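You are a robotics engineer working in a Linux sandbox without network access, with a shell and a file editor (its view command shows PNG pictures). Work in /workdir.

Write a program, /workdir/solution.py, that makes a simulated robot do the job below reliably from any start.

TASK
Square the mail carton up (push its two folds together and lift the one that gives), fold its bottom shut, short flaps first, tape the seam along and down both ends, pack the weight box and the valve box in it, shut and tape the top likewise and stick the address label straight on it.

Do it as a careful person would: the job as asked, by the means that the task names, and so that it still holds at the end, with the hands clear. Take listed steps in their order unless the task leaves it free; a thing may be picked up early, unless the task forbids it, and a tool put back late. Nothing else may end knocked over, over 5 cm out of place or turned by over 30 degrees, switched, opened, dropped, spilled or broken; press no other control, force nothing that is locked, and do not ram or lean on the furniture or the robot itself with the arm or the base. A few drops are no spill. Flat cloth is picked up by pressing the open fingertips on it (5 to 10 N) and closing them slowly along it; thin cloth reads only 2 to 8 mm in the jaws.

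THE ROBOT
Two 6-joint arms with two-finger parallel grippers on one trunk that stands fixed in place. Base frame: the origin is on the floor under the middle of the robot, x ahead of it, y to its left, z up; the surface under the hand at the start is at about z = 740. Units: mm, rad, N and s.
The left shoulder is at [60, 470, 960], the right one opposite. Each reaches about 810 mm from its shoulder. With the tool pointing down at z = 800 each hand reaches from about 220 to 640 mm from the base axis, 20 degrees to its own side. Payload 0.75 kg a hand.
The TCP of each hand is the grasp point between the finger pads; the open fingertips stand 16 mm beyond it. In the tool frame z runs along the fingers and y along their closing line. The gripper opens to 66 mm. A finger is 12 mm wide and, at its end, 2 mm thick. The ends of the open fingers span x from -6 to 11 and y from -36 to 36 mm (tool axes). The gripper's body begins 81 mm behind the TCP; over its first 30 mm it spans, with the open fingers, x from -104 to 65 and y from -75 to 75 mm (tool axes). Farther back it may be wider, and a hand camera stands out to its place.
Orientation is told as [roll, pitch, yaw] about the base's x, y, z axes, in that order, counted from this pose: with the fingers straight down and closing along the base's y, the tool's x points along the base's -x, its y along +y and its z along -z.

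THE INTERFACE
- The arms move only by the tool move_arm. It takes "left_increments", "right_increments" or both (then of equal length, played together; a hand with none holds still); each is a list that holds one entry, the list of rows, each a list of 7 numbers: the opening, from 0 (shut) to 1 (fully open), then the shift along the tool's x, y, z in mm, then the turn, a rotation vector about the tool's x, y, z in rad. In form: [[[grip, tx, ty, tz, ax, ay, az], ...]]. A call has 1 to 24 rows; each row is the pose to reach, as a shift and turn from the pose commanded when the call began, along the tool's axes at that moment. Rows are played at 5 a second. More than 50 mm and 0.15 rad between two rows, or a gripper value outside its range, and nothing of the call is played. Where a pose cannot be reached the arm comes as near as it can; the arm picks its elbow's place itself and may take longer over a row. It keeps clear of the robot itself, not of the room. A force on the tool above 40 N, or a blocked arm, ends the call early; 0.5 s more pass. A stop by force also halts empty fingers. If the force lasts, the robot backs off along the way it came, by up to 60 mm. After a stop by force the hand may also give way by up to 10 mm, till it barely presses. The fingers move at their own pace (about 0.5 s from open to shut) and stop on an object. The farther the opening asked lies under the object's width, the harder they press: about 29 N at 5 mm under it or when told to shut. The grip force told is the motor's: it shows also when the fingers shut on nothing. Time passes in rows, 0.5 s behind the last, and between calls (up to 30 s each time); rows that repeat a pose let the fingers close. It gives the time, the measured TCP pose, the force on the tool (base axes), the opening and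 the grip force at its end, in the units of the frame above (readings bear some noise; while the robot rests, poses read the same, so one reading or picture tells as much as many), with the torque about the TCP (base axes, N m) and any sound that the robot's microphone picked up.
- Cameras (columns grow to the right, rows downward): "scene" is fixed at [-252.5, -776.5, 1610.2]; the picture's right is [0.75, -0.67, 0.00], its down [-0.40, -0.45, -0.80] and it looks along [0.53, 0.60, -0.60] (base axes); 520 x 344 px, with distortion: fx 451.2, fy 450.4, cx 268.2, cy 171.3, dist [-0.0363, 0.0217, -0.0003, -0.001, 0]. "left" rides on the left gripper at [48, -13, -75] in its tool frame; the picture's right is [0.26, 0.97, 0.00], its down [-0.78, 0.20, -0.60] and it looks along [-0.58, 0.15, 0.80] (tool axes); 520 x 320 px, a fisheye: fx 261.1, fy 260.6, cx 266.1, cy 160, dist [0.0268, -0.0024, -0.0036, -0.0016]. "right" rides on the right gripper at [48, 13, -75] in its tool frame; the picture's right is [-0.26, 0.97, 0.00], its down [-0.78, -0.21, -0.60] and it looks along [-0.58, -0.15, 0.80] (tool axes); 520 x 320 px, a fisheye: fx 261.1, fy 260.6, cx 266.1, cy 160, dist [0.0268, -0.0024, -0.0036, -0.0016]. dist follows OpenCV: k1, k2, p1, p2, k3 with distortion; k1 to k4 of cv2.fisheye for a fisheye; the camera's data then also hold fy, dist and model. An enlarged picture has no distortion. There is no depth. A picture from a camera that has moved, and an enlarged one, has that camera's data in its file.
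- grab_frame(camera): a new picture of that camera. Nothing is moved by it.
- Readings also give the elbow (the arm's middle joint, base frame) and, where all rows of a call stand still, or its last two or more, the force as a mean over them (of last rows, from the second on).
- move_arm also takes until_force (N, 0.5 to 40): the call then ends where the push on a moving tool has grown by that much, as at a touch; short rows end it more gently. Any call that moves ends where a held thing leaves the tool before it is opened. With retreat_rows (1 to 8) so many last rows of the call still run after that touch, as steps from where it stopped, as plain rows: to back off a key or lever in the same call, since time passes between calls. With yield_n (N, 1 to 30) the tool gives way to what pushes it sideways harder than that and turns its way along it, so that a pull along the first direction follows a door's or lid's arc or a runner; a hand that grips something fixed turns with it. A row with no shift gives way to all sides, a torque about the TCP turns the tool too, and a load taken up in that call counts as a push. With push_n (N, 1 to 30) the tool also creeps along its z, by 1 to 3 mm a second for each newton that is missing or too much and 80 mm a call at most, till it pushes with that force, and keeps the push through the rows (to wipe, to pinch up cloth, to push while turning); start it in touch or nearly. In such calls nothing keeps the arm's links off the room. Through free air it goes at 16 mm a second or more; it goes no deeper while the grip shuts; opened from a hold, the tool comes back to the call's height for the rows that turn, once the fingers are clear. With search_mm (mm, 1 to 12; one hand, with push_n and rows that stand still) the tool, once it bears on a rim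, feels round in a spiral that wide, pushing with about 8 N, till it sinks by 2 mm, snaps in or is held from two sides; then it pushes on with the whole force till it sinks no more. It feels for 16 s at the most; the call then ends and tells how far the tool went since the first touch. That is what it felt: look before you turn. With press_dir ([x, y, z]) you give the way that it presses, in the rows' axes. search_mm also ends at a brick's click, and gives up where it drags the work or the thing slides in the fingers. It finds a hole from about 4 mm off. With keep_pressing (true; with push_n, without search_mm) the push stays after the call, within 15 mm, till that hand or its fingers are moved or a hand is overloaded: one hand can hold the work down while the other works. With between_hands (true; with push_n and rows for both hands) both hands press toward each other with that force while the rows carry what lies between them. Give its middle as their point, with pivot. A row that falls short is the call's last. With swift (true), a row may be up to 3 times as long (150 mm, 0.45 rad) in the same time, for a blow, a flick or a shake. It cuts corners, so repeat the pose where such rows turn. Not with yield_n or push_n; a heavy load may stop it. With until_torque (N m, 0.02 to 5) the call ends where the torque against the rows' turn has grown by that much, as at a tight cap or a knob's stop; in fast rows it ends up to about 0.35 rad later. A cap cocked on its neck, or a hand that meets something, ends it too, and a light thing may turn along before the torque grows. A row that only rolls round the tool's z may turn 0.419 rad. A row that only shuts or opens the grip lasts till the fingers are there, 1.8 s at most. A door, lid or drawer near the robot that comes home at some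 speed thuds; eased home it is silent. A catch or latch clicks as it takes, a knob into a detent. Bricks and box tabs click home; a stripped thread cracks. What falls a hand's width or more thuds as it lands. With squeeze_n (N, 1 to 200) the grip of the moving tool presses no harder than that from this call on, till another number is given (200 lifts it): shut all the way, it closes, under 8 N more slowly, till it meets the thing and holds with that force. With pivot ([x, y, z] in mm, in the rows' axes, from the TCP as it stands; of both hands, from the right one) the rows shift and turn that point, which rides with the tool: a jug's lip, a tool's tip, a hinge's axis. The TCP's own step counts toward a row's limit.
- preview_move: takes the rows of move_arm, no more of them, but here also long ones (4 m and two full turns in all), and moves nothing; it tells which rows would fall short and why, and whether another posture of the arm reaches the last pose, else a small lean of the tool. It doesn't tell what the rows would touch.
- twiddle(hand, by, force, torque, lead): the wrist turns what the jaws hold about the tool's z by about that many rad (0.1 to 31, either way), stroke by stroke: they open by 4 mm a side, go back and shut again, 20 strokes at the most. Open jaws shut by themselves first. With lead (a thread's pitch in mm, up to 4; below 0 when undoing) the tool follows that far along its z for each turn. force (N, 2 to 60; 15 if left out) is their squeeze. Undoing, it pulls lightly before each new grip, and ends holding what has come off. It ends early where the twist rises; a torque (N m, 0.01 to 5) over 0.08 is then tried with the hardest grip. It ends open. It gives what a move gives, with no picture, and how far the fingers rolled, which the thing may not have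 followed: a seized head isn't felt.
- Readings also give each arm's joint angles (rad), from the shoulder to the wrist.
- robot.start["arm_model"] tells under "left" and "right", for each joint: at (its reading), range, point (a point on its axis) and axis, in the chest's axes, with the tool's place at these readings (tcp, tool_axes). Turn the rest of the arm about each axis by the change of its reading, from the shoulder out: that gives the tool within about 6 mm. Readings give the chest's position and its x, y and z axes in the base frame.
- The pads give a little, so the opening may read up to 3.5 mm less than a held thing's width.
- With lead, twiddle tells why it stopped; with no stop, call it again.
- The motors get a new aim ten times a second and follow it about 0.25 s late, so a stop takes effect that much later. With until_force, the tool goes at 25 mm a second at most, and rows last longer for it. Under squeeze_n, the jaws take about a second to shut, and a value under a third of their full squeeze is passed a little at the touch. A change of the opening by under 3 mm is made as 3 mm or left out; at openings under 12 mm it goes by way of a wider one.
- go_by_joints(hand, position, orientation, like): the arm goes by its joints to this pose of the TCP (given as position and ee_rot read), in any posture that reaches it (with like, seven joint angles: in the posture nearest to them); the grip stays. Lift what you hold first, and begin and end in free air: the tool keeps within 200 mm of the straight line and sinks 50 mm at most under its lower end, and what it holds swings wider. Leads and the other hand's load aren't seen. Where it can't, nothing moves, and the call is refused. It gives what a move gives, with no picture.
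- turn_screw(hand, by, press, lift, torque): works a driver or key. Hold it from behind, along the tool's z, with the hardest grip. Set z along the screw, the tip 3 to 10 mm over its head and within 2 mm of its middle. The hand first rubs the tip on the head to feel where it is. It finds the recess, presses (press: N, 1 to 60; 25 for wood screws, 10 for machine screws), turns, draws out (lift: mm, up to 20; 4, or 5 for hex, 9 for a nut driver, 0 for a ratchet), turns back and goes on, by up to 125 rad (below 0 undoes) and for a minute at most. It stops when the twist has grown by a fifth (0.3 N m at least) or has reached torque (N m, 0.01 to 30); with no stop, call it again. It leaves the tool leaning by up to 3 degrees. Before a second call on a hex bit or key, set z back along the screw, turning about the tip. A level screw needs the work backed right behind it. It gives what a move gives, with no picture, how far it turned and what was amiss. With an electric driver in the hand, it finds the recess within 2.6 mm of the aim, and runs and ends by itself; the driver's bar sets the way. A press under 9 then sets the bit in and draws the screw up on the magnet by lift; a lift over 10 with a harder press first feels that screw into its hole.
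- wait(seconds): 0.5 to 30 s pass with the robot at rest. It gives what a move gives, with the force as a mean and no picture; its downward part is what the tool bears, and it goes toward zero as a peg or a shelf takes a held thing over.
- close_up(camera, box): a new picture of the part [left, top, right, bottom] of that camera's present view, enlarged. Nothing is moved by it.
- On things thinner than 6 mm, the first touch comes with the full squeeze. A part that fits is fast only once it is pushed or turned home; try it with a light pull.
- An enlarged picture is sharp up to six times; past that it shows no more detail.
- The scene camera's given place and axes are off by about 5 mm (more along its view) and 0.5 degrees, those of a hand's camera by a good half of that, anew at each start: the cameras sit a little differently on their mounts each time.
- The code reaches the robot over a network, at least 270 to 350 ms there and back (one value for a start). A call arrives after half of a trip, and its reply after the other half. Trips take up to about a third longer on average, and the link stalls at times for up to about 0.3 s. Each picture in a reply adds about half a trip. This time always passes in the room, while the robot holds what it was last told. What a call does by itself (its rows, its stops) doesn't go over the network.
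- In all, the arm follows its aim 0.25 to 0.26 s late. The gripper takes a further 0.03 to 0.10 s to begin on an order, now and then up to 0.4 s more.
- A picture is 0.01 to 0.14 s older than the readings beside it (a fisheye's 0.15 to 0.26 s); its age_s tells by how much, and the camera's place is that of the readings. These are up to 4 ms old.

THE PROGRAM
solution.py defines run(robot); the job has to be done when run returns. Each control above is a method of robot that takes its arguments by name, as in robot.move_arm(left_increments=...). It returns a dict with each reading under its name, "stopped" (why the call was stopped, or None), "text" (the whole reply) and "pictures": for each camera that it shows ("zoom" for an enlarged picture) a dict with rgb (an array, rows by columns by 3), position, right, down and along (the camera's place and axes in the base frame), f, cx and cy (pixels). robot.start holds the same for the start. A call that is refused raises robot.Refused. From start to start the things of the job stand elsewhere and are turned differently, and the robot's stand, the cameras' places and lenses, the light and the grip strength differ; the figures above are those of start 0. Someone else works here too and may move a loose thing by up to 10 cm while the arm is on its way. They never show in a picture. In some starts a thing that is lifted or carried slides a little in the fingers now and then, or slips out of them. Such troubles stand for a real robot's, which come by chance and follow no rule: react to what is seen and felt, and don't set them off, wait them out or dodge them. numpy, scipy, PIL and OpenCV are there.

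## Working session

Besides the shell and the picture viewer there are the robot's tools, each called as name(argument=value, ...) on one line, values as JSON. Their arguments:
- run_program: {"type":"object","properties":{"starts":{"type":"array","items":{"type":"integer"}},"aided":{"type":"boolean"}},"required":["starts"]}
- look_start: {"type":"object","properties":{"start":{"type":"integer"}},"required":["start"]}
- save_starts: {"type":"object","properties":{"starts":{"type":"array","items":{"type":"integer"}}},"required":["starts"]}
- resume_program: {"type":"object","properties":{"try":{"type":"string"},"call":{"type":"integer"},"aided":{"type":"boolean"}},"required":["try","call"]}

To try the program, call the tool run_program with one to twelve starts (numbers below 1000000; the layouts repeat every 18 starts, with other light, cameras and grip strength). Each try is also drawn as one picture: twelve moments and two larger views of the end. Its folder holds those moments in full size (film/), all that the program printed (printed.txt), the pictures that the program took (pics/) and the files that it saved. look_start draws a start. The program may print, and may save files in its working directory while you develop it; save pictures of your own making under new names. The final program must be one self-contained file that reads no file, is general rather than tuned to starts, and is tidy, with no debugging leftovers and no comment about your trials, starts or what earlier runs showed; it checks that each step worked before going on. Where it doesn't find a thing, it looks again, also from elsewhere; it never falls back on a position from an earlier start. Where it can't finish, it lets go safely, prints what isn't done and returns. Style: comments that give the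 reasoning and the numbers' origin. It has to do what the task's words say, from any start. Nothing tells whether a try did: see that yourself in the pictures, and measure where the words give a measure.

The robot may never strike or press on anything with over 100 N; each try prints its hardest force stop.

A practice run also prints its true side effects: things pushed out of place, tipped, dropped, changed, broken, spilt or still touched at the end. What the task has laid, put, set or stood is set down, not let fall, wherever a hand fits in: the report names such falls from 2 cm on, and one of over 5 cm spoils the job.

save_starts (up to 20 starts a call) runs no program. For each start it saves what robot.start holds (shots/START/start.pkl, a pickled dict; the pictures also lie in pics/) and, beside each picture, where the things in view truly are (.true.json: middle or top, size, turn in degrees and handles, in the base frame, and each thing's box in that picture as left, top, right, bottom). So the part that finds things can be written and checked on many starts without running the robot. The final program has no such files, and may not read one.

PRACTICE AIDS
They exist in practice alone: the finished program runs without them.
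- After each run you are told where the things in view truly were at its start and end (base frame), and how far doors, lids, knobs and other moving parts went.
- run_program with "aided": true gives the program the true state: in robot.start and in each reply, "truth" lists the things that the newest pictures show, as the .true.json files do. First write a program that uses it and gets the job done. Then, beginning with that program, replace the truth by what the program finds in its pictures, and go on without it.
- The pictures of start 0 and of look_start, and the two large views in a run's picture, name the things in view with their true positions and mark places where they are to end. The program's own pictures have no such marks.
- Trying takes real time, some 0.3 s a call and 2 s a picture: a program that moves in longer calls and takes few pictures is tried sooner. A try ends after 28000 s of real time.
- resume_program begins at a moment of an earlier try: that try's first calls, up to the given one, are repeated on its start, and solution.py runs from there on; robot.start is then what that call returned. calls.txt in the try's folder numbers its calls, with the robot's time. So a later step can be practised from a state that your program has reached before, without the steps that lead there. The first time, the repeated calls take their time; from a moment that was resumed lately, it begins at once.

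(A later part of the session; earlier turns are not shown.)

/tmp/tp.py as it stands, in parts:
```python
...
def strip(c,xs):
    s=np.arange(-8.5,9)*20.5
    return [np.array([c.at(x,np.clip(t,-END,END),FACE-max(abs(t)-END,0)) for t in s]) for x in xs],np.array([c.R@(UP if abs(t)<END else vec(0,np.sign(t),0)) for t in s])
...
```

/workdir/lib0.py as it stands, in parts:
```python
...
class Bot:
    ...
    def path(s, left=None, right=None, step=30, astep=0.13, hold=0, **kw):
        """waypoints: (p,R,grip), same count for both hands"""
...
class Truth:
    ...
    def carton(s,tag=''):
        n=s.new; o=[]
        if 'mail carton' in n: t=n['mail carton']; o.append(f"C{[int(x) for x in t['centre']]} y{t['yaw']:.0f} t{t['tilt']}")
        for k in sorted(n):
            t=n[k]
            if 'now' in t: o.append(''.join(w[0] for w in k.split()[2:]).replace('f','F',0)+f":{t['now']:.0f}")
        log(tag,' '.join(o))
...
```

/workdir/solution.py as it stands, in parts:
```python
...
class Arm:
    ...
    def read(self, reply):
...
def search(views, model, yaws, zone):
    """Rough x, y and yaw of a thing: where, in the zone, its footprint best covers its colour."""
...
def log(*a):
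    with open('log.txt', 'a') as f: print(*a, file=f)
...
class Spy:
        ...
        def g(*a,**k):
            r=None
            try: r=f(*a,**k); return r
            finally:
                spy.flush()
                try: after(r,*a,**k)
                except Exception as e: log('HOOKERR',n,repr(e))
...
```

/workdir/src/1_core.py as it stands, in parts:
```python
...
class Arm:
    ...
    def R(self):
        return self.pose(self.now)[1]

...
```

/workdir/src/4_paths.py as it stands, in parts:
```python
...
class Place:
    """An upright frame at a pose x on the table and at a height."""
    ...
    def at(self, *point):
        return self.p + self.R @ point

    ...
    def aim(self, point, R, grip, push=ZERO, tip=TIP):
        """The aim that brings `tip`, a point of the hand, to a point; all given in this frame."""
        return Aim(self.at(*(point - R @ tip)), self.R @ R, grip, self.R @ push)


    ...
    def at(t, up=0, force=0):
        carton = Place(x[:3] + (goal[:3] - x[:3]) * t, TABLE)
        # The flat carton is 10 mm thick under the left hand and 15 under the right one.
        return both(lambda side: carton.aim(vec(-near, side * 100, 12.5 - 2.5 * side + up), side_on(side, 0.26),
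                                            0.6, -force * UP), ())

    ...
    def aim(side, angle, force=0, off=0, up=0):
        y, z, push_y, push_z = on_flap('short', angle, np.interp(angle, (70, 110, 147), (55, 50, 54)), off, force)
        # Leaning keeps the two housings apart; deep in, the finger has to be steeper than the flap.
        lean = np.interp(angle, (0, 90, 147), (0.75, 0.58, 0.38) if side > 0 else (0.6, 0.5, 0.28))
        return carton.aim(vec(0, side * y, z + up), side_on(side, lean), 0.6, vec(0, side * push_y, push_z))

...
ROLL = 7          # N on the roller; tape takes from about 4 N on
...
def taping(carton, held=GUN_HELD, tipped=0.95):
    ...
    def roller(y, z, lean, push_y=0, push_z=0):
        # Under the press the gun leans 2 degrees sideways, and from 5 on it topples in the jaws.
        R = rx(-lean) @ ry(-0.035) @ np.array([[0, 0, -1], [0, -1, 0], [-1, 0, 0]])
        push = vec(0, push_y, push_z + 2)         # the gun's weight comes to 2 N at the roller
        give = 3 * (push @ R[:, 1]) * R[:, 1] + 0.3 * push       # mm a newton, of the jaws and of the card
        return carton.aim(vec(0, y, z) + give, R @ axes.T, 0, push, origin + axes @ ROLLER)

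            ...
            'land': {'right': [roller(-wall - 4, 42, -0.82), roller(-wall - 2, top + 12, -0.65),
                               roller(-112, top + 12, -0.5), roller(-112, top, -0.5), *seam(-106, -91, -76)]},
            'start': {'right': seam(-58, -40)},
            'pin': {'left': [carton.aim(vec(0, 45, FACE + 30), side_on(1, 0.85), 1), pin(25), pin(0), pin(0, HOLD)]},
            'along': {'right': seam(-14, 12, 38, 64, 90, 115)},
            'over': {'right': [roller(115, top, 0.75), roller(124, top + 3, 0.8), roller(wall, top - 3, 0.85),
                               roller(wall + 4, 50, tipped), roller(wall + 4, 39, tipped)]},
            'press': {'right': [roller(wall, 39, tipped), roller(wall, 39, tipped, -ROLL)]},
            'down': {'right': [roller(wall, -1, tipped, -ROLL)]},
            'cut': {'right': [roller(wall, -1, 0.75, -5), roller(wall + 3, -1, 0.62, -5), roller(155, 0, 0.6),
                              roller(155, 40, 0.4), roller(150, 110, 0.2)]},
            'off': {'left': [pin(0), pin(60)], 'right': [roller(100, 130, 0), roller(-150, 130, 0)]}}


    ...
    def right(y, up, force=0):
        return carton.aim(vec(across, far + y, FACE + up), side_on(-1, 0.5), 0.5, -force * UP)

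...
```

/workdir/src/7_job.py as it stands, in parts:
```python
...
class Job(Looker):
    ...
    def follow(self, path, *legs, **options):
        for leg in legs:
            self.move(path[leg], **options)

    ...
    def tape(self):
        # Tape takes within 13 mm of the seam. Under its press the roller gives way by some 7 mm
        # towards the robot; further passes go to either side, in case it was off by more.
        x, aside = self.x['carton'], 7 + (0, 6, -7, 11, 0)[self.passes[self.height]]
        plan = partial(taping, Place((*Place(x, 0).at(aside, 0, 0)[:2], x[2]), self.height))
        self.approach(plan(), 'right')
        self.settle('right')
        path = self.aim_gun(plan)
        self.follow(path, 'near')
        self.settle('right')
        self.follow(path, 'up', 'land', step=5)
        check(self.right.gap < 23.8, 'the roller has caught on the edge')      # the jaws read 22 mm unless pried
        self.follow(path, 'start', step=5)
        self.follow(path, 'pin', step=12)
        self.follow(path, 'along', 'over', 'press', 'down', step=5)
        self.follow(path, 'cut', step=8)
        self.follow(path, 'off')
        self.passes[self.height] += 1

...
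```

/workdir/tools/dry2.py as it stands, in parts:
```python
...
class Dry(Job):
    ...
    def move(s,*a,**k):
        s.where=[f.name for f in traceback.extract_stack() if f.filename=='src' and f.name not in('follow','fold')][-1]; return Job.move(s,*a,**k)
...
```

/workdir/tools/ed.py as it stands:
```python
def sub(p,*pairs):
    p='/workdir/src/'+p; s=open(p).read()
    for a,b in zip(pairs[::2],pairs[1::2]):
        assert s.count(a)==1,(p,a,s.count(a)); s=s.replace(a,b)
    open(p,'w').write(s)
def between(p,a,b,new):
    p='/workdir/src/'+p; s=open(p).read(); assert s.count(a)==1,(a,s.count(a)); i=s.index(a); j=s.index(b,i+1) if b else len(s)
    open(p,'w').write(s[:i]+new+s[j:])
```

```bash
cd /workdir; cat > tools/far.py <<'E'
"""far.py RUNGLOB : the far wall's calls in each pass"""
import re,glob,sys
for d in sorted(glob.glob(f'/workdir/runs/{sys.argv[1]}')):
    L=open(d+'/log.txt').read().split('\n'); src=open(d+'/solution.py').read()
    P=[];cur=[]
    for l in L:
        if l.startswith('@ held'): cur=[]
        if re.search(r' tape:\d+/follow',l): cur.append(l)
        if l.startswith('@ tape lies'):
            tags=sorted({re.search(r'tape:(\d+)',m).group(1) for m in cur}); cut=tags[-2]
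            i=[k for k,m in enumerate(cur) if f'tape:{cut}/' in m][0]
            s=''
            for m in cur[i-3:i+1]:
                h=m.split('heard:')[1].split('|')[0].split('ROLL')[0] if 'heard:' in m else ''
                r=re.search(r'ROLL\[([^\]]*)\]',m); F=re.findall(r'F\[([^\]]*)\]',m)[-1].split(); e=re.findall(r' e\[([^\]]*)\]',m)[-1]; g=re.findall(r' g([\d.]+)',m)[-1]
                s+=' | %-12s e%-9s Fy%3s %s %-4s'%(r.group(1) if r else '',e,F[1],g,''.join(w.strip()[0] for w in h.split(',')) if h else '')
            print(d.split('/')[-1][1:3],d[-2:],l[12],s)
E
python3 tools/far.py '08[89]_start*'
```

```text
88 40 F  | -12 145 36   e-4 0 -3   Fy 24 21.8      | -5 137 34    e3 -3 -3   Fy 25 22.7      | -3 137 -6    e4 -5 0    Fy  7 22.9      | -7 180 41    e-4 1 -2   Fy  6 23.1 s   
88 40 T  | 0 143 43     e-4 -1 6   Fy 19 21.8      | 8 136 34     e3 -4 -1   Fy 26 23.1 r    | 6 136 -5     e3 -4 2    Fy  6 23.1 r    | 6 177 54     e-3 0 0    Fy  2 23.1 s   
88 40 T  | -12 142 39   e-3 1 0    Fy  5 21.8      | -5 137 32    e3 -3 -3   Fy 26 23.1 r    | -3 138 -5    e4 -4 2    Fy  7 23.1 r    | -3 179 52    e-2 1 -1   Fy 11 23.1 srs 
88 61 T  | 0 142 42     e-4 -2 0   Fy  7 21.8      | 5 137 34     e0 -4 -4   Fy 23 22.7 r    | 7 138 -4     e2 -4 -1   Fy  5 22.7 r    | 6 170 42     e-4 0 -2   Fy  4 22.1 s   
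88 64 T  | 3 137 40     e-1 2 -6   Fy  7 21.8      | 3 136 30     e3 -1 -10  Fy 27 23.1 r    | 5 137 -8     e5 -3 -6   Fy  9 23.1 r    | 7 166 39     e-2 0 -8   Fy  2 22.4 s   
88 64 T  | -5 137 35    e-2 0 -10  Fy  9 21.8      | 3 137 32     e0 -1 -8   Fy 29 23.1 r    | 0 136 -5     e0 -3 -4   Fy 10 23.1 rsr  | 3 163 35     e-1 -1 -7  Fy 14 22.1 rs  
88 65 T  |              e-3 1 -6   Fy 24 21.7      |              e0 -1 -6   Fy 28 22.8 r    |              e2 -2 1    Fy  5 22.8 r    |              e-3 1 -4   Fy  1 22.4 s   
88 65 T  | -2 140 42    e-2 1 -1   Fy-12 21.7      | 9 137 35     e2 -1 -3   Fy 26 22.8 r    | 7 138 -2     e3 -2 1    Fy  7 22.8 rsr  | 6 168 45     e-1 1 -1   Fy 13 22.4 rs  
88 66 T  | 1 139 39     e-3 0 -2   Fy  4 21.8      | 3 136 30     e0 -2 -6   Fy 25 23.0 r    | 4 136 -6     e2 -3 -2   Fy  7 23.0 r    | 6 168 39     e-2 1 -4   Fy  2 22.2 s   
88 66 T  | -2 143 43    e-2 1 2    Fy  3 21.8      | 5 137 35     e2 -2 -4   Fy 27 22.6 r    | 5 136 -2     e3 -2 1    Fy  8 22.6 rsr  | 6 172 45     e-1 2 -1   Fy 13 22.2 s   
88 68 T  | 8 136 36     e-1 1 -7   Fy 22 21.7      | 7 137 27     e2 -2 -6   Fy 26 23.3 r    | 7 137 -13    e3 -3 -6   Fy  9 23.3 r    | 13 166 35    e-2 0 -6   Fy  1 22.2 s   
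88 68 T  | -1 137 30    e-2 0 -12  Fy  8 21.7      | 2 137 28     e0 -3 -7   Fy 26 23.2 r    | 3 137 -10    e0 -3 -5   Fy  8 23.0 rsr  | 4 167 37     e-2 -1 -6  Fy 12 22.3 rs  
88 69 T  | 2 136 41     e-3 -1 4   Fy 11 21.6      | 5 135 24     e2 -1 -10  Fy 26 23.2 r    | 3 137 -17    e2 -3 -8   Fy 10 23.2 r    | 9 170 23     e-1 -1 -10 Fy 11 22.7     
88 69 T  | -1 136 36    e1 -1 -8   Fy  1 21.6      | -1 137 28    e2 -2 -11  Fy 25 23.2 r    | -1 137 -10   e2 -3 -7   Fy  9 23.0 rsr  | 0 162 47     e1 -2 -10  Fy 12 22.4 rs  
88 70 F  | 14 138 44    e-4 -2 2   Fy  3 21.6      | 15 132 56    e8 -8 0    Fy 16 21.6      | 15 137 16    e9 -9 2    Fy  2 21.6      | 15 183 47    e-3 -1 0   Fy  1 21.6     
88 70 F  | 13 142 44    e-2 -1 0   Fy 19 21.6      | 15 135 42    e0 -2 -3   Fy 26 22.3 r    | 20 136 2     e3 -3 0    Fy  8 22.3      | 23 171 40    e-1 1 -2   Fy 14 22.6 s   
88 70 T  | -7 137 41    e-3 -1 -4  Fy 11 21.6      | -4 136 33    e1 -2 -5   Fy 25 22.8 r    | -4 136 -5    e2 -4 -1   Fy  7 22.8 r    | 0 169 38     e-2 -1 -6  Fy  3 22.6 s   
88 70 T  | 4 141 44     e-3 1 1    Fy  4 21.6      | 4 136 39     e1 -1 0    Fy 27 22.3 r    | 2 138 -5     e3 -3 -1   Fy 11 22.6 rsr  | 8 170 48     e-3 1 1    Fy 14 22.3 rs  
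88 71 T  | 1 141 48     e-2 -1 4   Fy  3 21.7      | 1 136 45     e0 -4 2    Fy 20 22.3 r    | 4 137 3      e3 -4 2    Fy  8 22.3 r    | 6 174 43     e-3 -2 1   Fy 13 22.6 s   
88 71 T  | -2 140 43    e-2 0 -2   Fy  2 21.7      | -1 136 41    e2 -3 0    Fy 25 22.9 r    | -1 138 -2    e3 -4 0    Fy  9 22.6 rsr  | 2 177 41     e-1 -1 -1  Fy 13 22.9 rs  
88 72 T  | 3 139 35     e-2 -1 1   Fy 19 22.0      | 2 138 24     e3 -3 -4   Fy 18 23.8 r    | -2 137 -14   e4 -4 -1   Fy  8 23.8 r    | -1 183 21    e-3 0 -2   Fy 13 23.8 s   
88 72 T  | -7 143 41    e-2 0 2    Fy  9 22.0      | -6 137 32    e4 -5 -5   Fy 25 23.4 r    | -3 138 -8    e6 -5 -4   Fy  5 23.4 rsr  | -5 178 54    e-1 -1 -3  Fy 13 23.4 rs  
88 73 T  | -4 140 38    e-4 1 -2   Fy  2 21.8      | -1 136 30    e0 -2 -4   Fy 20 23.2 r    | 0 137 -8     e2 -2 -1   Fy  6 23.2 r    | 9 162 41     e-5 1 -1   Fy  2 22.0 s   
88 73 T  | -2 139 39    e-3 2 0    Fy  2 21.8      | 4 136 30     e0 -1 -5   Fy 26 23.2 r    | 0 138 -8     e1 -2 -2   Fy  7 23.2 rsr  | 4 164 58     e-2 1 -3   Fy  9 22.0 rs  
88 85 T  |              e-1 1 -1   Fy  2 21.6      |              e6 -3 -3   Fy 19 23.0 r    |              e6 -3 -1   Fy  6 23.2 r    |              e-1 3 -1   Fy  1 22.7 s   
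89 03 T  | -3 145 37    e-2 1 -2   Fy 22 21.8      | 4 138 34     e4 -4 -1   Fy 24 22.9      | 5 139 -7     e6 -4 -1   Fy  7 22.9 rr   | 5 165 46     e-1 1 2    Fy  9 21.8 s   
89 03 F  | -15 145 37   e-2 1 -1   Fy  3 21.8      | -7 136 35    e5 -3 -2   Fy 23 22.9 r    | -5 136 -7    e6 -4 -2   Fy  0 22.9      | 1 180 43     e-1 2 0    Fy 13 22.9 sr  
89 03 F  | -4 145 39    e-1 1 0    Fy  6 21.8      | 1 136 37     e7 -4 -1   Fy 18 22.9      | 1 136 -2     e7 -4 1    Fy  5 22.9 r    | 4 176 47     e-1 -1 2   Fy 13 22.9 srs 
89 03 F  | -16 142 43   e0 -1 4    Fy  3 21.8      | -12 137 36   e6 -6 2    Fy 25 23.5 r    | -11 137 -4   e8 -6 2    Fy  7 23.2      | -7 173 47    e1 -3 3    Fy 12 22.9 srs 
89 03 F  | 0 144 36     e-2 0 -3   Fy  7 22.0      | 6 135 36     e5 -5 -1   Fy 24 22.9      | 7 137 -3     e6 -5 1    Fy  3 22.9 r    | 6 179 44     e-2 -1 0   Fy 13 22.9 srs 
89 03 T  | -13 142 40   e-1 -1 1   Fy  5 21.8      | -7 136 33    e5 -5 -1   Fy 25 23.5 r    | -10 138 -7   e5 -4 -1   Fy  6 23.5 rsr  | -6 167 41    e0 -3 -2   Fy 11 22.3 rs  
89 74 F  | -7 143 37    e-4 0 -3   Fy  3 21.7      | -8 136 31    e3 -5 -4   Fy 20 23.4 r    | -5 137 -7    e4 -5 -2   Fy  4 23.4      | 1 178 43     e-3 1 -2   Fy  2 23.1 s   
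89 74 T  | 2 143 43     e-4 -2 5   Fy 18 21.7      | 4 136 36     e4 -4 1    Fy 20 23.4      | 4 136 -3     e4 -5 3    Fy  6 23.4 rr   | 12 175 49    e-4 -2 4   Fy  4 22.8 s   
89 74 T  | -4 141 40    e0 0 -1    Fy -1 21.7      | 0 138 34     e4 -4 -1   Fy 23 23.4 r    | 0 137 -6     e7 -4 1    Fy  4 23.4 rrsr | 4 176 46     e0 0 1     Fy 12 23.4 s   
89 75 T  |              e-2 -2 1   Fy 10 21.8      |              e1 -5 0    Fy 26 23.1 r    |              e2 -5 2    Fy  9 23.0 r    |              e-2 -4 1   Fy  0 22.3 s   
89 75 T  | 0 138 43     e-1 1 2    Fy  4 21.8      | 4 136 36     e1 -2 -1   Fy 28 23.0 r    | 2 137 -2     e2 -3 2    Fy 10 23.0 rsr  | 6 165 63     e0 -2 1    Fy 13 22.4 s   
89 76 F  |              e-4 -1 1   Fy  6 21.8      |              e2 -4 -3   Fy 22 22.7      |              e4 -5 1    Fy  5 22.9 r    |              e-3 1 0    Fy  5 22.7 s   
89 76 F  |              e-5 1 -1   Fy 22 21.8      |              e3 -4 -2   Fy 22 22.9      |              e3 -4 -3   Fy 17 22.9 r    |              e-4 2 0    Fy  1 22.7 s   
89 76 F  |              e-4 -2 7   Fy 20 21.8      |              e4 -5 1    Fy  4 22.9      |              e4 -5 3    Fy  9 22.9 r    |              e-3 -1 4   Fy  4 22.7 s   
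89 76 F  |              e-5 0 1    Fy 23 21.8      |              e4 -5 3    Fy 15 22.7      |              e5 -5 4    Fy 20 22.7      |              e-4 0 4    Fy  1 22.7     
89 76 T  |              e-5 0 0    Fy 24 21.8      |              e3 -4 0    Fy 23 22.9 r    |              e3 -5 1    Fy 14 22.9 r    |              e-4 -1 1   Fy  2 22.7 s   
89 76 T  | -8 146 39    e-2 0 0    Fy  5 21.8      | 0 138 34     e4 -4 -4   Fy 11 23.1 r    | -1 137 -2    e5 -4 0    Fy  4 23.1 rr   | 2 176 63     e-1 0 -1   Fy 14 22.7 srs 
89 77 T  | 0 143 44     e-4 -2 -1  Fy  3 21.7      | -1 137 34    e1 -5 -7   Fy 23 22.6 r    | -1 137 -3    e3 -5 -5   Fy  4 22.6 rr   | 1 171 30     e-4 -1 -8  Fy  7 22.6 s   
89 77 T  | -5 140 43    e-2 0 1    Fy  2 21.7      | -3 136 35    e1 -4 -3   Fy 22 23.0 r    | -2 136 -5    e2 -4 -2   Fy  1 22.9 rrsr | 4 174 44     e-1 1 -1   Fy 11 22.6 s   
89 78 T  | -1 137 37    e-3 0 -5   Fy  4 21.8      | -1 137 28    e-3 -3 -5  Fy 22 23.4 r    | 1 137 -11    e-1 -2 -4  Fy  7 23.4 r    | 9 168 37     e-2 1 -3   Fy  2 22.4 s   
89 78 T  | -6 143 40    e-5 2 -3   Fy  1 21.8      | 0 137 33     e3 -1 -6   Fy 15 22.8 r    | -1 137 -6    e3 -2 -3   Fy  6 22.8 rrsr | 4 171 42     e-3 2 -3   Fy 12 22.4 rs  
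89 79 T  | -1 139 39    e-2 0 -4   Fy  2 21.6      | 5 136 32     e0 -2 -8   Fy 19 22.5 r    | 7 137 -6     e2 -3 -3   Fy  7 22.5 r    | 8 170 40     e-2 1 -5   Fy  0 22.5 s   
89 79 T  | -3 139 43    e-2 -1 -1  Fy  2 21.6      | -8 137 31    e0 -5 -5   Fy 21 23.1 r    | -7 136 -5    e3 -4 -2   Fy  7 23.1 rsr  | 0 167 41     e-2 -1 -5  Fy 12 22.2 rs  
89 80 T  | 6 138 44     e-3 -2 2   Fy  8 21.8      | 8 137 36     e0 -4 -1   Fy 24 22.6 r    | 11 138 -4    e2 -4 3    Fy  7 22.6 r    | 8 163 46     e-4 0 1    Fy  4 21.8 s   
89 80 T  | -3 140 41    e-2 0 -1   Fy  3 21.8      | 3 136 35     e0 -2 -3   Fy 25 22.9 r    | 5 138 -3     e2 -2 1    Fy  5 22.9 rsr  | 4 173 43     e-2 0 -1   Fy 12 22.6 rs  
89 81 T  | -4 138 36    e-2 0 -3   Fy 17 21.7      | -7 137 26    e2 -1 -8   Fy 24 23.9 r    | -11 138 -13  e2 -3 -5   Fy  5 23.9 r    | -7 175 35    e-2 2 -6   Fy  4 23.6 s   
89 81 T  | -3 137 40    e0 -1 -2   Fy  3 21.7      | -3 137 33    e1 -2 -6   Fy 26 23.6 r    | -7 138 -6    e2 -2 -3   Fy  5 23.9 rrsr | 1 160 65     e0 0 -4    Fy 13 22.0 s   
89 82 T  | -3 140 39    e-3 0 -3   Fy  3 21.6      | 3 137 32     e2 -2 -6   Fy 24 22.8 r    | 4 137 -6     e2 -4 -2   Fy  7 22.8 r    | 5 166 42     e-2 3 -3   Fy  1 22.1 s   
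89 82 T  | -3 142 44    e-2 1 -3   Fy  4 21.8      | -6 136 40    e3 -1 -6   Fy 17 22.8 r    | -4 138 -1    e4 -5 -3   Fy  8 22.8 rsr  | 0 165 51     e-2 2 -5   Fy 15 22.1 s   
89 85 T  |              e-2 0 -5   Fy 23 21.6      |              e2 -2 -4   Fy 13 23.5 r    |              e2 -2 -4   Fy 10 23.5 r    |              e-2 0 -4   Fy  0 22.4 s   
89 85 T  | -3 138 40    e0 0 -4    Fy 14 21.6      | -1 136 34    e4 -2 -6   Fy 27 23.0 r    | 0 137 -6     e4 -3 -4   Fy  9 23.0 rsr  | -2 166 54    e0 1 -4    Fy 11 22.4 rs  
89 88 T  | -2 144 45    e-3 -1 3   Fy  9 21.8      | 0 137 40     e2 -4 -1   Fy 24 22.4 r    | 5 137 1      e5 -4 1    Fy  6 22.4 r    | 5 175 41     e-1 1 -1   Fy 13 22.4 s   
89 88 T  | -6 144 43    e-2 1 1    Fy  4 21.8      | -4 136 40    e2 -2 -3   Fy 24 22.4 r    | 0 137 -2     e3 -3 -2   Fy -2 22.4 rsr  | 4 175 40     e-1 1 -1   Fy 14 22.4 s   
```

```bash
cd /workdir; python3 - <<'E'
import sys; sys.path.insert(0,'tools')
from ed import *
sub('src/4_paths.py',"""            'down': {'right': [roller(wall, -1, tipped, -ROLL)]},""","""            'down': {'right': [roller(wall, z, tipped, -ROLL) for z in (39, -1)]},""")
sub('src/7_job.py',"""        plan = partial(taping, Place((*Place(x, 0).at(aside, 0, 0)[:2], x[2]), self.height))
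""","""        carton = Place((*Place(x, 0).at(aside, 0, 0)[:2], x[2]), self.height)
        plan, along = partial(taping, carton), carton.R[:, 1]
""","""        self.follow(path, 'along', 'over', 'press', 'down', step=5)
""","""        self.follow(path, 'along', 'over', 'press', step=5)
        # The hand now passes its aim by 2.5 mm, and by a third more of what the wall is farther off than
        # it seemed. The press would then be too light, so most of that is made up for.
        more = np.clip(2 * ((self.right.aim.p - self.right.p) @ along - 2.5), 0, 7)
        self.move({'right': [aim._replace(p=aim.p - more * along) for aim in path['down']['right']]}, step=5)
""")
E
sed -n 50,66p runs/089_start78/log.txt | cut -c1-200; sed -n 455,548p runs/089_start78/log.txt | grep -v -E "recover|clos:|grab:" | cut -c1-170
```

```text
@ look valve box [280 16 -86] err [-0.3 -3.8 -0.5] n92 w0.01 s0.6 |
47 118 close_in:47/follow:32 l[282 -28 802] e[-1 -3 -3] F[1 -2 3] g66.0
48 119 take_box:66/close_in:48 l[282 -23 799] e[0 2 -6] F[5 -10 -3] g66.0
49 120 take_box:66/close_in:48 l[282 -24 805] e[0 1 1] F[0 0 -4] g66.0
50 120 grab:left take_box:66/close_in:49
51 120 clos:scene take_box:66/close_in:49
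@ look valve box [250 68 -86] err [0.1 -11.9 -1. ] n40 w0.05 s4.5 |
@ carry valve box {'goal': array([300., 355.,   0.]), 'grasp': Grasp(shift=45, pitch=0.15, turn=0, lean=0), 'back': 50, 'up': 10} 11.825795559988281
@ TROUBLE the valve box is not to be seen ['clear_boxes:132', 'carry:110', 'take_box:66', 'close_in:49', 'glance:-49', 'check:-1546'] 
52 123 recover:625/back_out:590 r[324 -567 1055] e[0 0 -2] F[0 0 -4] g66.0
53 124 recover:625/back_out:590 l[282 -24 816] e[-1 0 1] F[5 -12 -4] g66.0
54 128 recover:634/rest:40 l[328 417 1043] e[-2 1 -4] F[7 -2 2] g66.0 | C[390, -215, 742] y0 t0 bb0 bt0
55 129 recover:634/rest:40 r[323 -566 1047] e[-1 0 -2] F[4 -2 3] g66.0
56 133 attempt:641/clear_boxes:128 l[251 73 893] e[-2 -1 3] F[-4 8 -1] g66.0 | C[390, -215, 742] y0 t0 bb0 bt0 fb0 ft0 lb0 lt0 lw2
57 133 grab:left attempt:641/clear_boxes:128
58 133 clos:scene attempt:641/clear_boxes:128
@ look weight box [355 54 87] err [-0.5 -4.4 0.2] n136 w0.01 s0.4 |
396 964 pack:136/put_inside:167 r[393 -212 794] e[0 0 -1] F[6 4 -10] g54.5
397 966 set_down:80/follow:32 r[392 -213 776] e[-2 -1 0] F[2 1 -1] g54.5
398 968 put_inside:168/set_down:83 r[392 -213 776] e[-2 -1 0] F[-1 0 0] g66.0
399 972 set_down:84/follow:32 r[390 -211 1005] e[-3 1 3] F[0 0 -5] g66.0
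400 974 attempt:641/pack:137 r[278 -258 970] e[-1 1 3] F[6 6 2] g66.0
@ inside weight box True
===== 10 pack the valve box cpu 64
402 979 put_inside:155/rest:40 r[321 -566 1050] e[-3 1 2] F[1 0 -5] g66.0 | K[401 -203 792] y24 t90 bt-23 rb90 rt0
403 982 pack:136/put_inside:156 l[207 343 887] e[2 0 0] F[6 -5 -1] g66.0
@ look valve box [300 313 90] err [0.4 -2.4 -0.2] n114 w0.01 s0.4 |
406 989 take_box:66/close_in:45 l[301 308 862] e[1 -1 2] F[-4 3 2] g66.0 | K[401 -203 792] y24 t90 bt-23 lt-0 lw91 rb90 rt0
@ look valve box [300 299 88] err [0.5 -15.7 -1.8] n101 w0.01 s2.2 |
@ carry valve box {'goal': array([285.,   0.,   0.]), 'grasp': Grasp(shift=0, pitch=0.15, turn=0, lean=0), 'back': 0, 'up': 10} 12.0
@ TROUBLE the valve box has moved ['pack:136', 'put_inside:158', 'carry:110', 'take_box:66', 'close_in:46', 'glance:-46'] 
413 1002 attempt:641/pack:135 r[315 -309 966] e[-3 0 -1] F[1 1 4] g66.0 | K[401 -204 792] y24 t90 bb90 bt-23 fb90 ft-22 lb90 lt-0 lw91 rb90 rt0
@ inside valve box False
415 1006 put_inside:155/rest:40 r[322 -565 1050] e[-2 1 2] F[1 0 -4] g66.0 | K[401 -203 792] y24 t90 bt-23 rb90 rt0
416 1009 pack:136/put_inside:156 l[203 285 888] e[2 0 0] F[0 -1 4] g66.0 | K[401 -203 792] y24 t90 bt-23 lt-0 lw91 rb90 rt0
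@ look valve box [300 311 90] err [0.3 -3.6 -0.4] n109 w0.01 s0.4 |
419 1017 take_box:66/close_in:45 l[300 308 884] e[-2 2 2] F[2 0 4] g66.0
420 1018 take_box:66/close_in:45 l[300 308 860] e[0 1 0] F[1 0 4] g66.0
@ look valve box [300 299 88] err [0.3 -15.7 -2. ] n104 w0.01 s2.1 |
@ carry valve box {'goal': array([285.,   0.,   0.]), 'grasp': Grasp(shift=0, pitch=0.15, turn=0, lean=0), 'back': 0, 'up': 10} 12.0
@ TROUBLE the valve box has moved ['pack:136', 'put_inside:158', 'carry:110', 'take_box:66', 'close_in:46', 'glance:-46'] 
427 1031 attempt:641/pack:135 r[268 -195 971] e[-1 1 3] F[-4 -5 -1] g66.0 | K[401 -204 792] y24 t90 bb90 bt-23 fb90 ft-22 lb90 lt-0 lw91 rb90 rt0
@ inside valve box False
429 1036 put_inside:155/rest:40 r[321 -564 1048] e[-3 2 -1] F[8 -2 2] g66.0 | K[401 -203 792] y24 t90 bt-23 rb90 rt0
430 1039 pack:136/put_inside:156 l[234 376 890] e[0 1 2] F[8 -2 0] g66.0
@ look valve box [301 312 89] err [1.1 -3.4 -0.8] n121 w0.01 s0.5 |
433 1047 take_box:66/close_in:45 l[308 313 871] e[0 0 0] F[1 0 4] g66.0 | K[401 -203 792] y24 t90 bt-23 lt-0 lw91 rb90 rt0
434 1048 take_box:66/close_in:45 l[300 308 861] e[-1 1 1] F[1 0 4] g66.0
@ look valve box [300 299 88] err [0.3 -15.8 -2. ] n112 w0.01 s2.2 |
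@ carry valve box {'goal': array([285.,   0.,   0.]), 'grasp': Grasp(shift=0, pitch=0.15, turn=0, lean=0), 'back': 0, 'up': 10} 12.0
@ TROUBLE the valve box has moved ['pack:136', 'put_inside:158', 'carry:110', 'take_box:66', 'close_in:46', 'glance:-46'] 
441 1061 attempt:641/pack:135 r[278 -260 967] e[-2 -1 -1] F[1 0 4] g66.0 | K[401 -204 792] y24 t90 bb90 bt-23 fb90 ft-22 lb90 lt-0 lw91 rb90 rt0
@ inside valve box False
443 1066 put_inside:155/rest:40 r[321 -565 1049] e[-3 2 0] F[1 0 -4] g66.0 | K[401 -203 792] y24 t90 bt-23 rb90 rt0
444 1068 pack:136/put_inside:156 l[208 336 887] e[2 1 -1] F[6 -4 -1] g66.0
@ look valve box [300 312 90] err [0.3 -3.1 -0.1] n124 w0.01 s0.4 |
447 1075 take_box:66/close_in:45 l[301 307 861] e[0 0 1] F[-6 4 2] g66.0 | K[401 -203 792] y24 t90 bt-23 lt-0 lw91 rb90 rt0
@ look valve box [300 299 88] err [0.3 -15.7 -2. ] n105 w0.01 s2.1 |
@ carry valve box {'goal': array([285.,   0.,   0.]), 'grasp': Grasp(shift=0, pitch=0.15, turn=0, lean=0), 'back': 0, 'up': 10} 12.0
@ TROUBLE the valve box has moved ['pack:136', 'put_inside:158', 'carry:110', 'take_box:66', 'close_in:46', 'glance:-46'] 
454 1087 attempt:641/pack:135 r[317 -312 970] e[-1 -2 3] F[1 -1 3] g66.0 | K[401 -204 792] y24 t90 bb90 bt-23 fb90 ft-22 lb90 lt-0 lw91 rb90 rt0
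@ inside valve box False
456 1091 put_inside:155/rest:40 r[320 -567 1051] e[-3 -1 2] F[0 0 -6] g66.0 | K[401 -203 792] y24 t90 bt-23 rb90 rt0
457 1094 pack:136/put_inside:156 l[199 286 888] e[-1 0 -1] F[1 0 5] g66.0 | K[401 -203 792] y24 t90 bt-23 lt-0 lw91 rb90 rt0
@ look valve box [300 311 90] err [0.3 -3.6 -0.4] n118 w0.01 s0.4 |
460 1102 take_box:66/close_in:45 l[303 306 885] e[1 0 2] F[1 -1 4] g66.0
461 1103 take_box:66/close_in:45 l[302 307 863] e[1 -1 3] F[1 -1 4] g66.0
@ look valve box [301 299 88] err [0.6 -15.5 -1.8] n100 w0.01 s2.2 |
464 1106 close_in:47/follow:32 l[301 308 806] e[1 1 1] F[1 -1 4] g66.0
465 1107 take_box:66/close_in:48 l[300 307 805] e[-1 -1 0] F[0 1 2] g66.0Traceback (most recent call last):
  File "<stdin>", line 3, in <module>
  File "/workdir/tools/ed.py", line 2, in sub
    p='/workdir/src/'+p; s=open(p).read()
                           ~~~~^^^
FileNotFoundError: [Errno 2] No such file or directory: '/workdir/src/src/4_paths.py'
```

```bash
cd /workdir; python3 - <<'E'
import sys; sys.path.insert(0,'tools')
from ed import *
sub('4_paths.py',"""            'down': {'right': [roller(wall, -1, tipped, -ROLL)]},""","""            'down': {'right': [roller(wall, z, tipped, -ROLL) for z in (39, -1)]},""")
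sub('7_job.py',"""        plan = partial(taping, Place((*Place(x, 0).at(aside, 0, 0)[:2], x[2]), self.height))
""","""        carton = Place((*Place(x, 0).at(aside, 0, 0)[:2], x[2]), self.height)
        plan, along = partial(taping, carton), carton.R[:, 1]
""","""        self.follow(path, 'along', 'over', 'press', 'down', step=5)
""","""        self.follow(path, 'along', 'over', 'press', step=5)
        # The hand now passes its aim by 2.5 mm, and by a third of what the wall lies farther off than it
        # seemed. The press would then be too light, so most of that is made up for.
        more = np.clip(2 * ((self.right.aim.p - self.right.p) @ along - 2.5), 0, 7)
        self.move({'right': [aim._replace(p=aim.p - more * along) for aim in path['down']['right']]}, step=5)
""")
E
cat tools/u6.py; cd tools; python3 u6.py yellow 089_start78 404,407,408,50,51; cat ../src/2_see.py
```

```text
from off import *
ims=[]
for run,ns in zip(sys.argv[2::2],sys.argv[3::2]):
    V,M,T=load(run,ns=eval('['+ns+']'))
    for v in V: ims+=[overlay(v,(),[sys.argv[1]]),classes(v)]
mont(ims,4,0.7)
# ---------------------------------------------------------------------------- the vision

class Stand:
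    """The scene camera's mount; `cal` holds its turn and shift."""
    SPREAD = np.r_[[0.009] * 3, [6] * 3]

    def __init__(self):
        self.cal = np.zeros(6)

    def place(self, view):
        return view.origin + self.cal[3:], turn(self.cal[:3]) @ view.axes


class View:
    """A picture, sorted into the colours of the things, and the camera that took it."""

    def __init__(self, picture, mount):
        self.mount = mount
        self.origin = np.array(picture['position'])
        self.axes = np.column_stack([picture[k] for k in ('right', 'down', 'along')])
        if isinstance(mount, Arm):
            p, R = mount.told
            self.q, self.origin, self.axes = mount.now, R.T @ (self.origin - p), R.T @ self.axes
        self.focal = vec(picture['f'], picture.get('fy', picture['f']))
        self.middle = vec(picture['cx'], picture['cy'])
        self.fisheye = picture.get('model') == 'fisheye'
        k = np.r_[picture.get('dist', []), np.zeros(5)]
        self.dist = k[:4] if self.fisheye else k[:2]       # the other terms are under 0.3 px
        # Log colour ratios hardly change with the light. The cast is taken out by the teal table,
        # whose ratios are green/red 0.32 and blue/green -0.025.
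        r, g, b = np.log(cv2.GaussianBlur(np.float32(picture['rgb']), (0, 0), 0.7) + 2).transpose(2, 0, 1)
        gr, bg = g - r, b - g
        teal = (gr > 0.19) & (np.abs(bg) < 0.17) & (g > 4.2)
        if teal.sum() > 1500:
            gr = gr - np.clip(np.median(gr[teal]) - 0.32, -0.04, 0.08)
            bg = bg - np.median(bg[teal]) - 0.025
        level = np.median(g[teal]) if teal.any() else 5.0
        self.hue = np.dstack([gr, bg, 0.1 * g])
        lit = g > 3.3
        white = (np.abs(gr) < 0.13) & (np.abs(bg + 0.01) < 0.1) & (g > min(level + 0.08, 5.48))
        # Overexposed yellow has as much blue as card has, but no more red than green.
        yellow = (bg < -0.5) | (g > 5.3) & (bg < np.minimum(2.3 * gr - 0.27, -0.18))
        self.mask = {'table': lit & (gr > 0.19) & (np.abs(bg + 0.025) < 0.15),
                     'card': lit & (gr < 0.08) & (gr > -0.55) & (bg < -0.17) & ~yellow,
                     'yellow': lit & (gr < 0.15) & (gr > -0.35) & yellow,
                     'blue': lit & (gr > 0.2) & (bg > 0.24),
                     'red': lit & (gr < -0.5) & (bg > -0.3),
                     'white': filled(cv2.morphologyEx(np.uint8(white), cv2.MORPH_CLOSE, np.ones((3, 3))))}
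        self.dark = (np.abs(gr) < 0.19) & (np.abs(bg) < 0.17) & (g < level - 0.3) | ~lit
        self.outlines = {}

    def place(self):
        return self.mount.place(self)

    def stretch(self, r):
        return 1 + sum(k * r ** (2 * i + 2) for i, k in enumerate(self.dist))

    def pixels(self, points):
        """Where points of the base frame show, and whether they are inside the picture."""
        origin, axes = self.place()
        d = (points - origin) @ axes
        off = np.hypot(d[:, 0], d[:, 1]) + 1e-9
        angle = np.minimum(np.arctan2(off, d[:, 2]), 1.3)
        r = angle if self.fisheye else np.tan(np.minimum(angle, 0.9))
        uv = self.middle + self.focal * d[:, :2] * (r * self.stretch(r) / off)[:, None]
        size = vec(*self.hue.shape[1::-1])
        return uv, (angle < 1.15) & ((uv > 1) & (uv < size - 2)).all(1)

    def rays(self, uv):
        """Unit rays of pixels, in the camera's axes."""
        xy = (uv - self.middle) / self.focal
        r = seen = np.linalg.norm(xy, axis=1) + 1e-9
        for _ in range(6):
            r = seen / self.stretch(r)
        angle = r if self.fisheye else np.arctan(r)
        return np.column_stack([xy * (np.sin(angle) / seen)[:, None], np.cos(angle)])

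    def sample(self, layer, points):
        """A layer of the picture, such as a mask, where the points show; 0 outside the picture."""
        uv, inside = self.pixels(points)
        u, v = np.where(inside[:, None], uv + 0.5, 0).astype(int).T
        return inside * layer[v, u]

    def outline(self, colour):
        """Rays along a colour's border and their outward directions.

        Only borders against what lies behind the thing count, so an arm in front adds no edge.
        """
        if colour not in self.outlines:
            mask = self.mask[colour]
            behind = {'white': ~mask, 'red': ~mask & ~self.dark}.get(colour, self.mask['table'])
            v, u = np.nonzero(mask & (cv2.erode(np.uint8(mask), np.ones((3, 3))) == 0))
            soft = cv2.GaussianBlur(np.float32(mask), (0, 0), 1.5)
            normal = unit(np.column_stack([-g[v, u] for g in np.gradient(soft)[::-1]]) + 1e-9)[::3]
            uv = np.column_stack([u, v])[::3]
            steps = np.arange(-3, 4.6, 0.5)
            line = (uv[:, None] + steps[:, None] * normal[:, None]).transpose(2, 0, 1)[::-1]
            good = (map_coordinates(np.uint8(mask), line[:, :, :3], order=0).all(1)
                    & map_coordinates(np.uint8(behind), line[:, :, -2:], order=0).all(1))
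            uv, normal = uv[good], normal[good]
            hue = np.dstack([map_coordinates(self.hue[..., c], line[:, good], order=1) for c in range(3)])
            hue = hue - hue[:, :1]
            share = np.einsum('nsc,nc->ns', hue, hue[:, -1]) / ((hue[:, -1] ** 2).sum(1)[:, None] + 1e-9)
            # The edge lies where the colour is half way over, to a fraction of a pixel.
            uv = uv + normal * (steps[-1] + 0.25 - 0.5 * np.clip(2 * share - 0.5, 0, 1).sum(1))[:, None]
            along = self.rays(uv + normal[:, ::-1] * (-1, 1)) - self.rays(uv)
            self.outlines[colour] = self.rays(uv), unit(np.cross(along, self.rays(uv)))
        return self.outlines[colour]


def filled(mask):
    outer = cv2.findContours(mask, cv2.RETR_EXTERNAL, cv2.CHAIN_APPROX_SIMPLE)[0]
    return cv2.drawContours(np.zeros_like(mask), outer, -1, 1, -1) > 0


# A shape is a union of blocks: arrays of their middles, axes and half sizes.
Shape = namedtuple('Shape', 'middle axes half colour')
CORNERS = np.array([(x, y, z) for x in (-1, 1) for y in (-1, 1) for z in (-1, 1)], float)
EDGE_MIDDLES = np.array([np.roll((0, a, b), k) for k in range(3) for a in (-1, 1) for b in (-1, 1)], float)


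def shape(blocks, p, R, colour=None):
    """Blocks given as (middle, axes, half sizes) in a thing's own frame, put at its pose."""
    middle, axes, half = (np.array(part, float) for part in zip(*blocks))
    return moved(Shape(middle, axes, half, colour), p, R)


def joined(*bodies):
    return Shape(*(np.concatenate([body[k] for body in bodies]) for k in range(3)), bodies[0].colour)


def moved(body, p, R):
    return body._replace(middle=p + body.middle @ R.T, axes=R @ body.axes)


def corners(body):
    return body.middle[:, None] + np.einsum('nij,nkj->nki', body.axes, CORNERS * body.half[:, None])


def bounds(body):
    """The middle of a shape and half of its greatest extent."""
    points = corners(body).reshape(-1, 3)
    return (points.min(0) + points.max(0)) / 2, np.ptp(points, axis=0).max() / 2


def cloud(body):
    """Points on the faces of a shape's blocks, 20 mm apart at most."""
    points = []
    for middle, axes, half in zip(*body[:3]):
        grid = np.stack(np.meshgrid(*[np.linspace(-1, 1, 2 + int(h / 10)) for h in half]), -1).reshape(-1, 3)
        points.append(middle + (grid[np.abs(grid).max(1) == 1] * half) @ axes.T)
    return np.vstack(points)


def distance(points, body):
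    """From the nearest of the points to the shape; negative inside it."""
    d = np.abs((points - body.middle[:, None]) @ body.axes) - body.half[:, None]
    return (np.linalg.norm(np.maximum(d, 0), axis=2) + np.minimum(d.max(2), 0)).min()


def edge_planes(body, eye, block, point, along):
    """Rays from the eye to points on the blocks' edges, and the planes through eye and edge."""
    ray = body.middle[block] + np.einsum('nij,nj->ni', body.axes[block], point * body.half[block]) - eye
    return unit(ray), unit(np.cross(ray, np.einsum('nij,nj->ni', body.axes[block], along)))


def silhouette(body, eye):
    """Points every 6 mm on those edges that bound the shape as seen from the eye."""
    local = np.einsum('nji,nj->ni', body.axes, eye - body.middle)
    facing = (local[:, None] * EDGE_MIDDLES > body.half[:, None]).sum(2)
    block, edge = np.nonzero(facing == 1)
    along = 1 - np.abs(EDGE_MIDDLES[edge])
    count = 1 + ((along * body.half[block]).sum(1) / 3).astype(int)
    t = np.concatenate([(2 * np.arange(n) + 1) / n - 1 for n in count])
    block, edge, along = (np.repeat(a, count, 0) for a in (block, edge, along))
    point = EDGE_MIDDLES[edge] + t[:, None] * along
    ray, normal = edge_planes(body, eye, block, point, along)
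    outward = np.sign(np.einsum('ni,ni->n', normal, eye - body.middle[block]))[:, None]
    # A ray 2.5 mm beside a true outline point misses every block.
    beside = ray + normal * outward * 2.5 / np.linalg.norm(local, axis=1).mean()
    slope = 1 / (np.einsum('bji,nj->nbi', body.axes, beside) + 1e-12)
    near, reach = -local * slope, body.half * np.abs(slope)
    free = ((near - reach).max(2) > (near + reach).min(2)).all(1)
    return block[free], point[free], (along * outward)[free]


Fit = namedtuple('Fit', 'x sigma points wrong')
PIXEL = 260       # errors are counted in pixels of a hand camera


def fit(views, model, prior, spread, start=None, gates=(24, 16, 10, 6, 4, 3, 3)):
    """Fits model(x), a list of shapes, to the outlines of their colours in all views.

    Each outline point is paired with the nearest silhouette point that faces the same way, within
    a gate that narrows. Gives x, its standard errors, the number of points that agree and the
    share of the shapes through which the table shows, which is near 0 if the fit is right.
    """
    x = np.array(prior if start is None else start, float)
    for gate in gates:
        pairs = []
        for (n, body), view in product(enumerate(model(x)), views):
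            rays, normals = view.outline(body.colour)
            eye, axes = view.place()
            edges = silhouette(body, eye)
            if len(rays) and len(edges[0]):
                ray, normal = (a @ axes for a in edge_planes(body, eye, *edges))
                scale = PIXEL if view.fisheye else 2 * PIXEL      # the scene camera is farther off
                far, k = cKDTree(np.hstack([ray * scale, normal * gate])).query(
                    np.hstack([rays * scale, normals * gate]))
                near = (far < gate + 3) & (np.einsum('ni,ni->n', normal[k], normals) > 0.8)
                if near.any():
                    pairs.append((n, view, rays[near] * scale, [e[k[near]] for e in edges]))

        def errors(x):
            bodies, places = model(x), {view: view.place() for view in views}
            return np.concatenate([[]] + [
                np.einsum('ni,ni->n', edge_planes(bodies[n], places[view][0], *edges)[1] @ places[view][1], rays)
                for n, view, rays, edges in pairs])

        error = errors(x)
        slopes = np.column_stack([(errors(x + d) - error) * 1e3 for d in np.diag(spread) / 1e3])
        # The points of one outline share their errors, so an outline counts for 40 of them at most.
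        trust = np.concatenate([[]] + [np.full(len(pair[2]), 40 / (40 + len(pair[2]))) for pair in pairs])
        change = np.zeros(len(x))
        for _ in range(4):
            weight = trust / (1 + ((error + slopes @ change) * 3 / gate) ** 2) * min(1, 6 / gate) ** 2
            normal_matrix = slopes.T @ (slopes * weight[:, None]) + np.eye(len(x))
            change = -np.linalg.solve(normal_matrix, slopes.T @ (weight * error) + (x - prior) / spread)
        x = x + change * spread
    table = own = 0.1
    for body, view in product(model(x), views):
        inner = (body.middle[:, None] + 0.75 * (corners(body) - body.middle[:, None])).reshape(-1, 3)
        table += view.sample(view.mask['table'], inner).sum()
        own += view.sample(view.mask[body.colour], inner).sum()
    return Fit(x, np.sqrt(np.diag(np.linalg.inv(normal_matrix))) * spread,
               int((np.abs(error + slopes @ change) < 1.5).sum()), table / (table + own))


CELL = 4          # mm a cell in plans of the table, which cover all that the arms reach
PLAN = np.dstack(np.meshgrid(np.arange(120, 860, CELL), np.arange(-900, 800, CELL), indexing='ij'))


def votes(views, colour, z):
    """For each cell of the plan, in how many views its point at height z has the colour."""
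    points = np.column_stack([PLAN.reshape(-1, 2), np.full(PLAN.size // 2, z)])
    return sum(np.float32(v.sample(v.mask[colour], points)) for v in views).reshape(PLAN.shape[:2])


def footprint(body, origin, size):
    """The cells that a shape covers, in a plan whose first cell lies at the origin."""
    plan = np.zeros(size, np.uint8)
    for block in corners(body):
        cv2.fillConvexPoly(plan, cv2.convexHull(np.int32((block[:, 1::-1] - origin[::-1]) / CELL + 0.5)), 1)
    return filled(plan)


def search(views, model, yaws, zone):
    """Rough x, y and yaw of a thing: where, in the zone, its footprint best covers its colour."""
    body = model(vec(0, 0, 0))
    z = bounds(body)[0][2]
    own, table = votes(views, body.colour, z), votes(views, 'table', z)
    evidence = (own - table) / (own + table + 0.5)
    n = int(np.linalg.norm(corners(body)[..., :2], axis=2).max() / CELL) + 6
    best = []
    for yaw in yaws:
        inside = footprint(model(vec(0, 0, yaw)), vec(-n, -n) * CELL, (2 * n + 1,) * 2)
        ring = (cv2.dilate(np.uint8(inside), np.ones((9, 9))) > 0) & ~inside
        score = cv2.filter2D(evidence, -1, np.float32(inside / inside.sum() - 0.4 * ring / ring.sum()),
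                             borderType=cv2.BORDER_CONSTANT)
        score[~zone] = -9
        best.append((score.max(), *PLAN.reshape(-1, 2)[score.argmax()], yaw))
    return vec(*max(best)[1:])


def find(views, model, guesses, spread, wider=0):
    """The fit that most points agree with, from each guess and from a search round the first."""
    x = guesses[0]
    turns = np.arange(-7, 8) if len(x) > 3 else np.arange(-14, 15)      # a small thing may have spun
    moved_to = search(views, lambda p: model(np.r_[p, x[3:]]), x[2] + 0.11 * turns, around(x, 160 + wider))
    fits = [fit(views, lambda x: [model(x)], guess, spread) for guess in [*guesses, np.r_[moved_to, x[3:]]]]
    return max(fits, key=lambda f: f.points * (1 - f.wrong) ** 4)


def sure(found):
    return found.points > 40 and found.wrong < 0.12 and found.sigma[:2].max() < 2.5 and found.sigma[2] < 0.025


def around(p, radius):
    return np.linalg.norm(PLAN - p[:2], axis=2) < radius


def depth(mask):
    """For each cell of the plan, how far inside the mask it lies; negative outside it."""
    inside, outside = (cv2.distanceTransform(np.uint8(m), cv2.DIST_L2, 5) for m in (mask, ~mask))
    return (inside - outside) * CELL


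def on_plan(plan, points):
    cells = np.clip((points[:, :2] - PLAN[0, 0]) / CELL + 0.5, 0, vec(*plan.shape) - 1).astype(int)
    return plan[cells[:, 0], cells[:, 1]]
```

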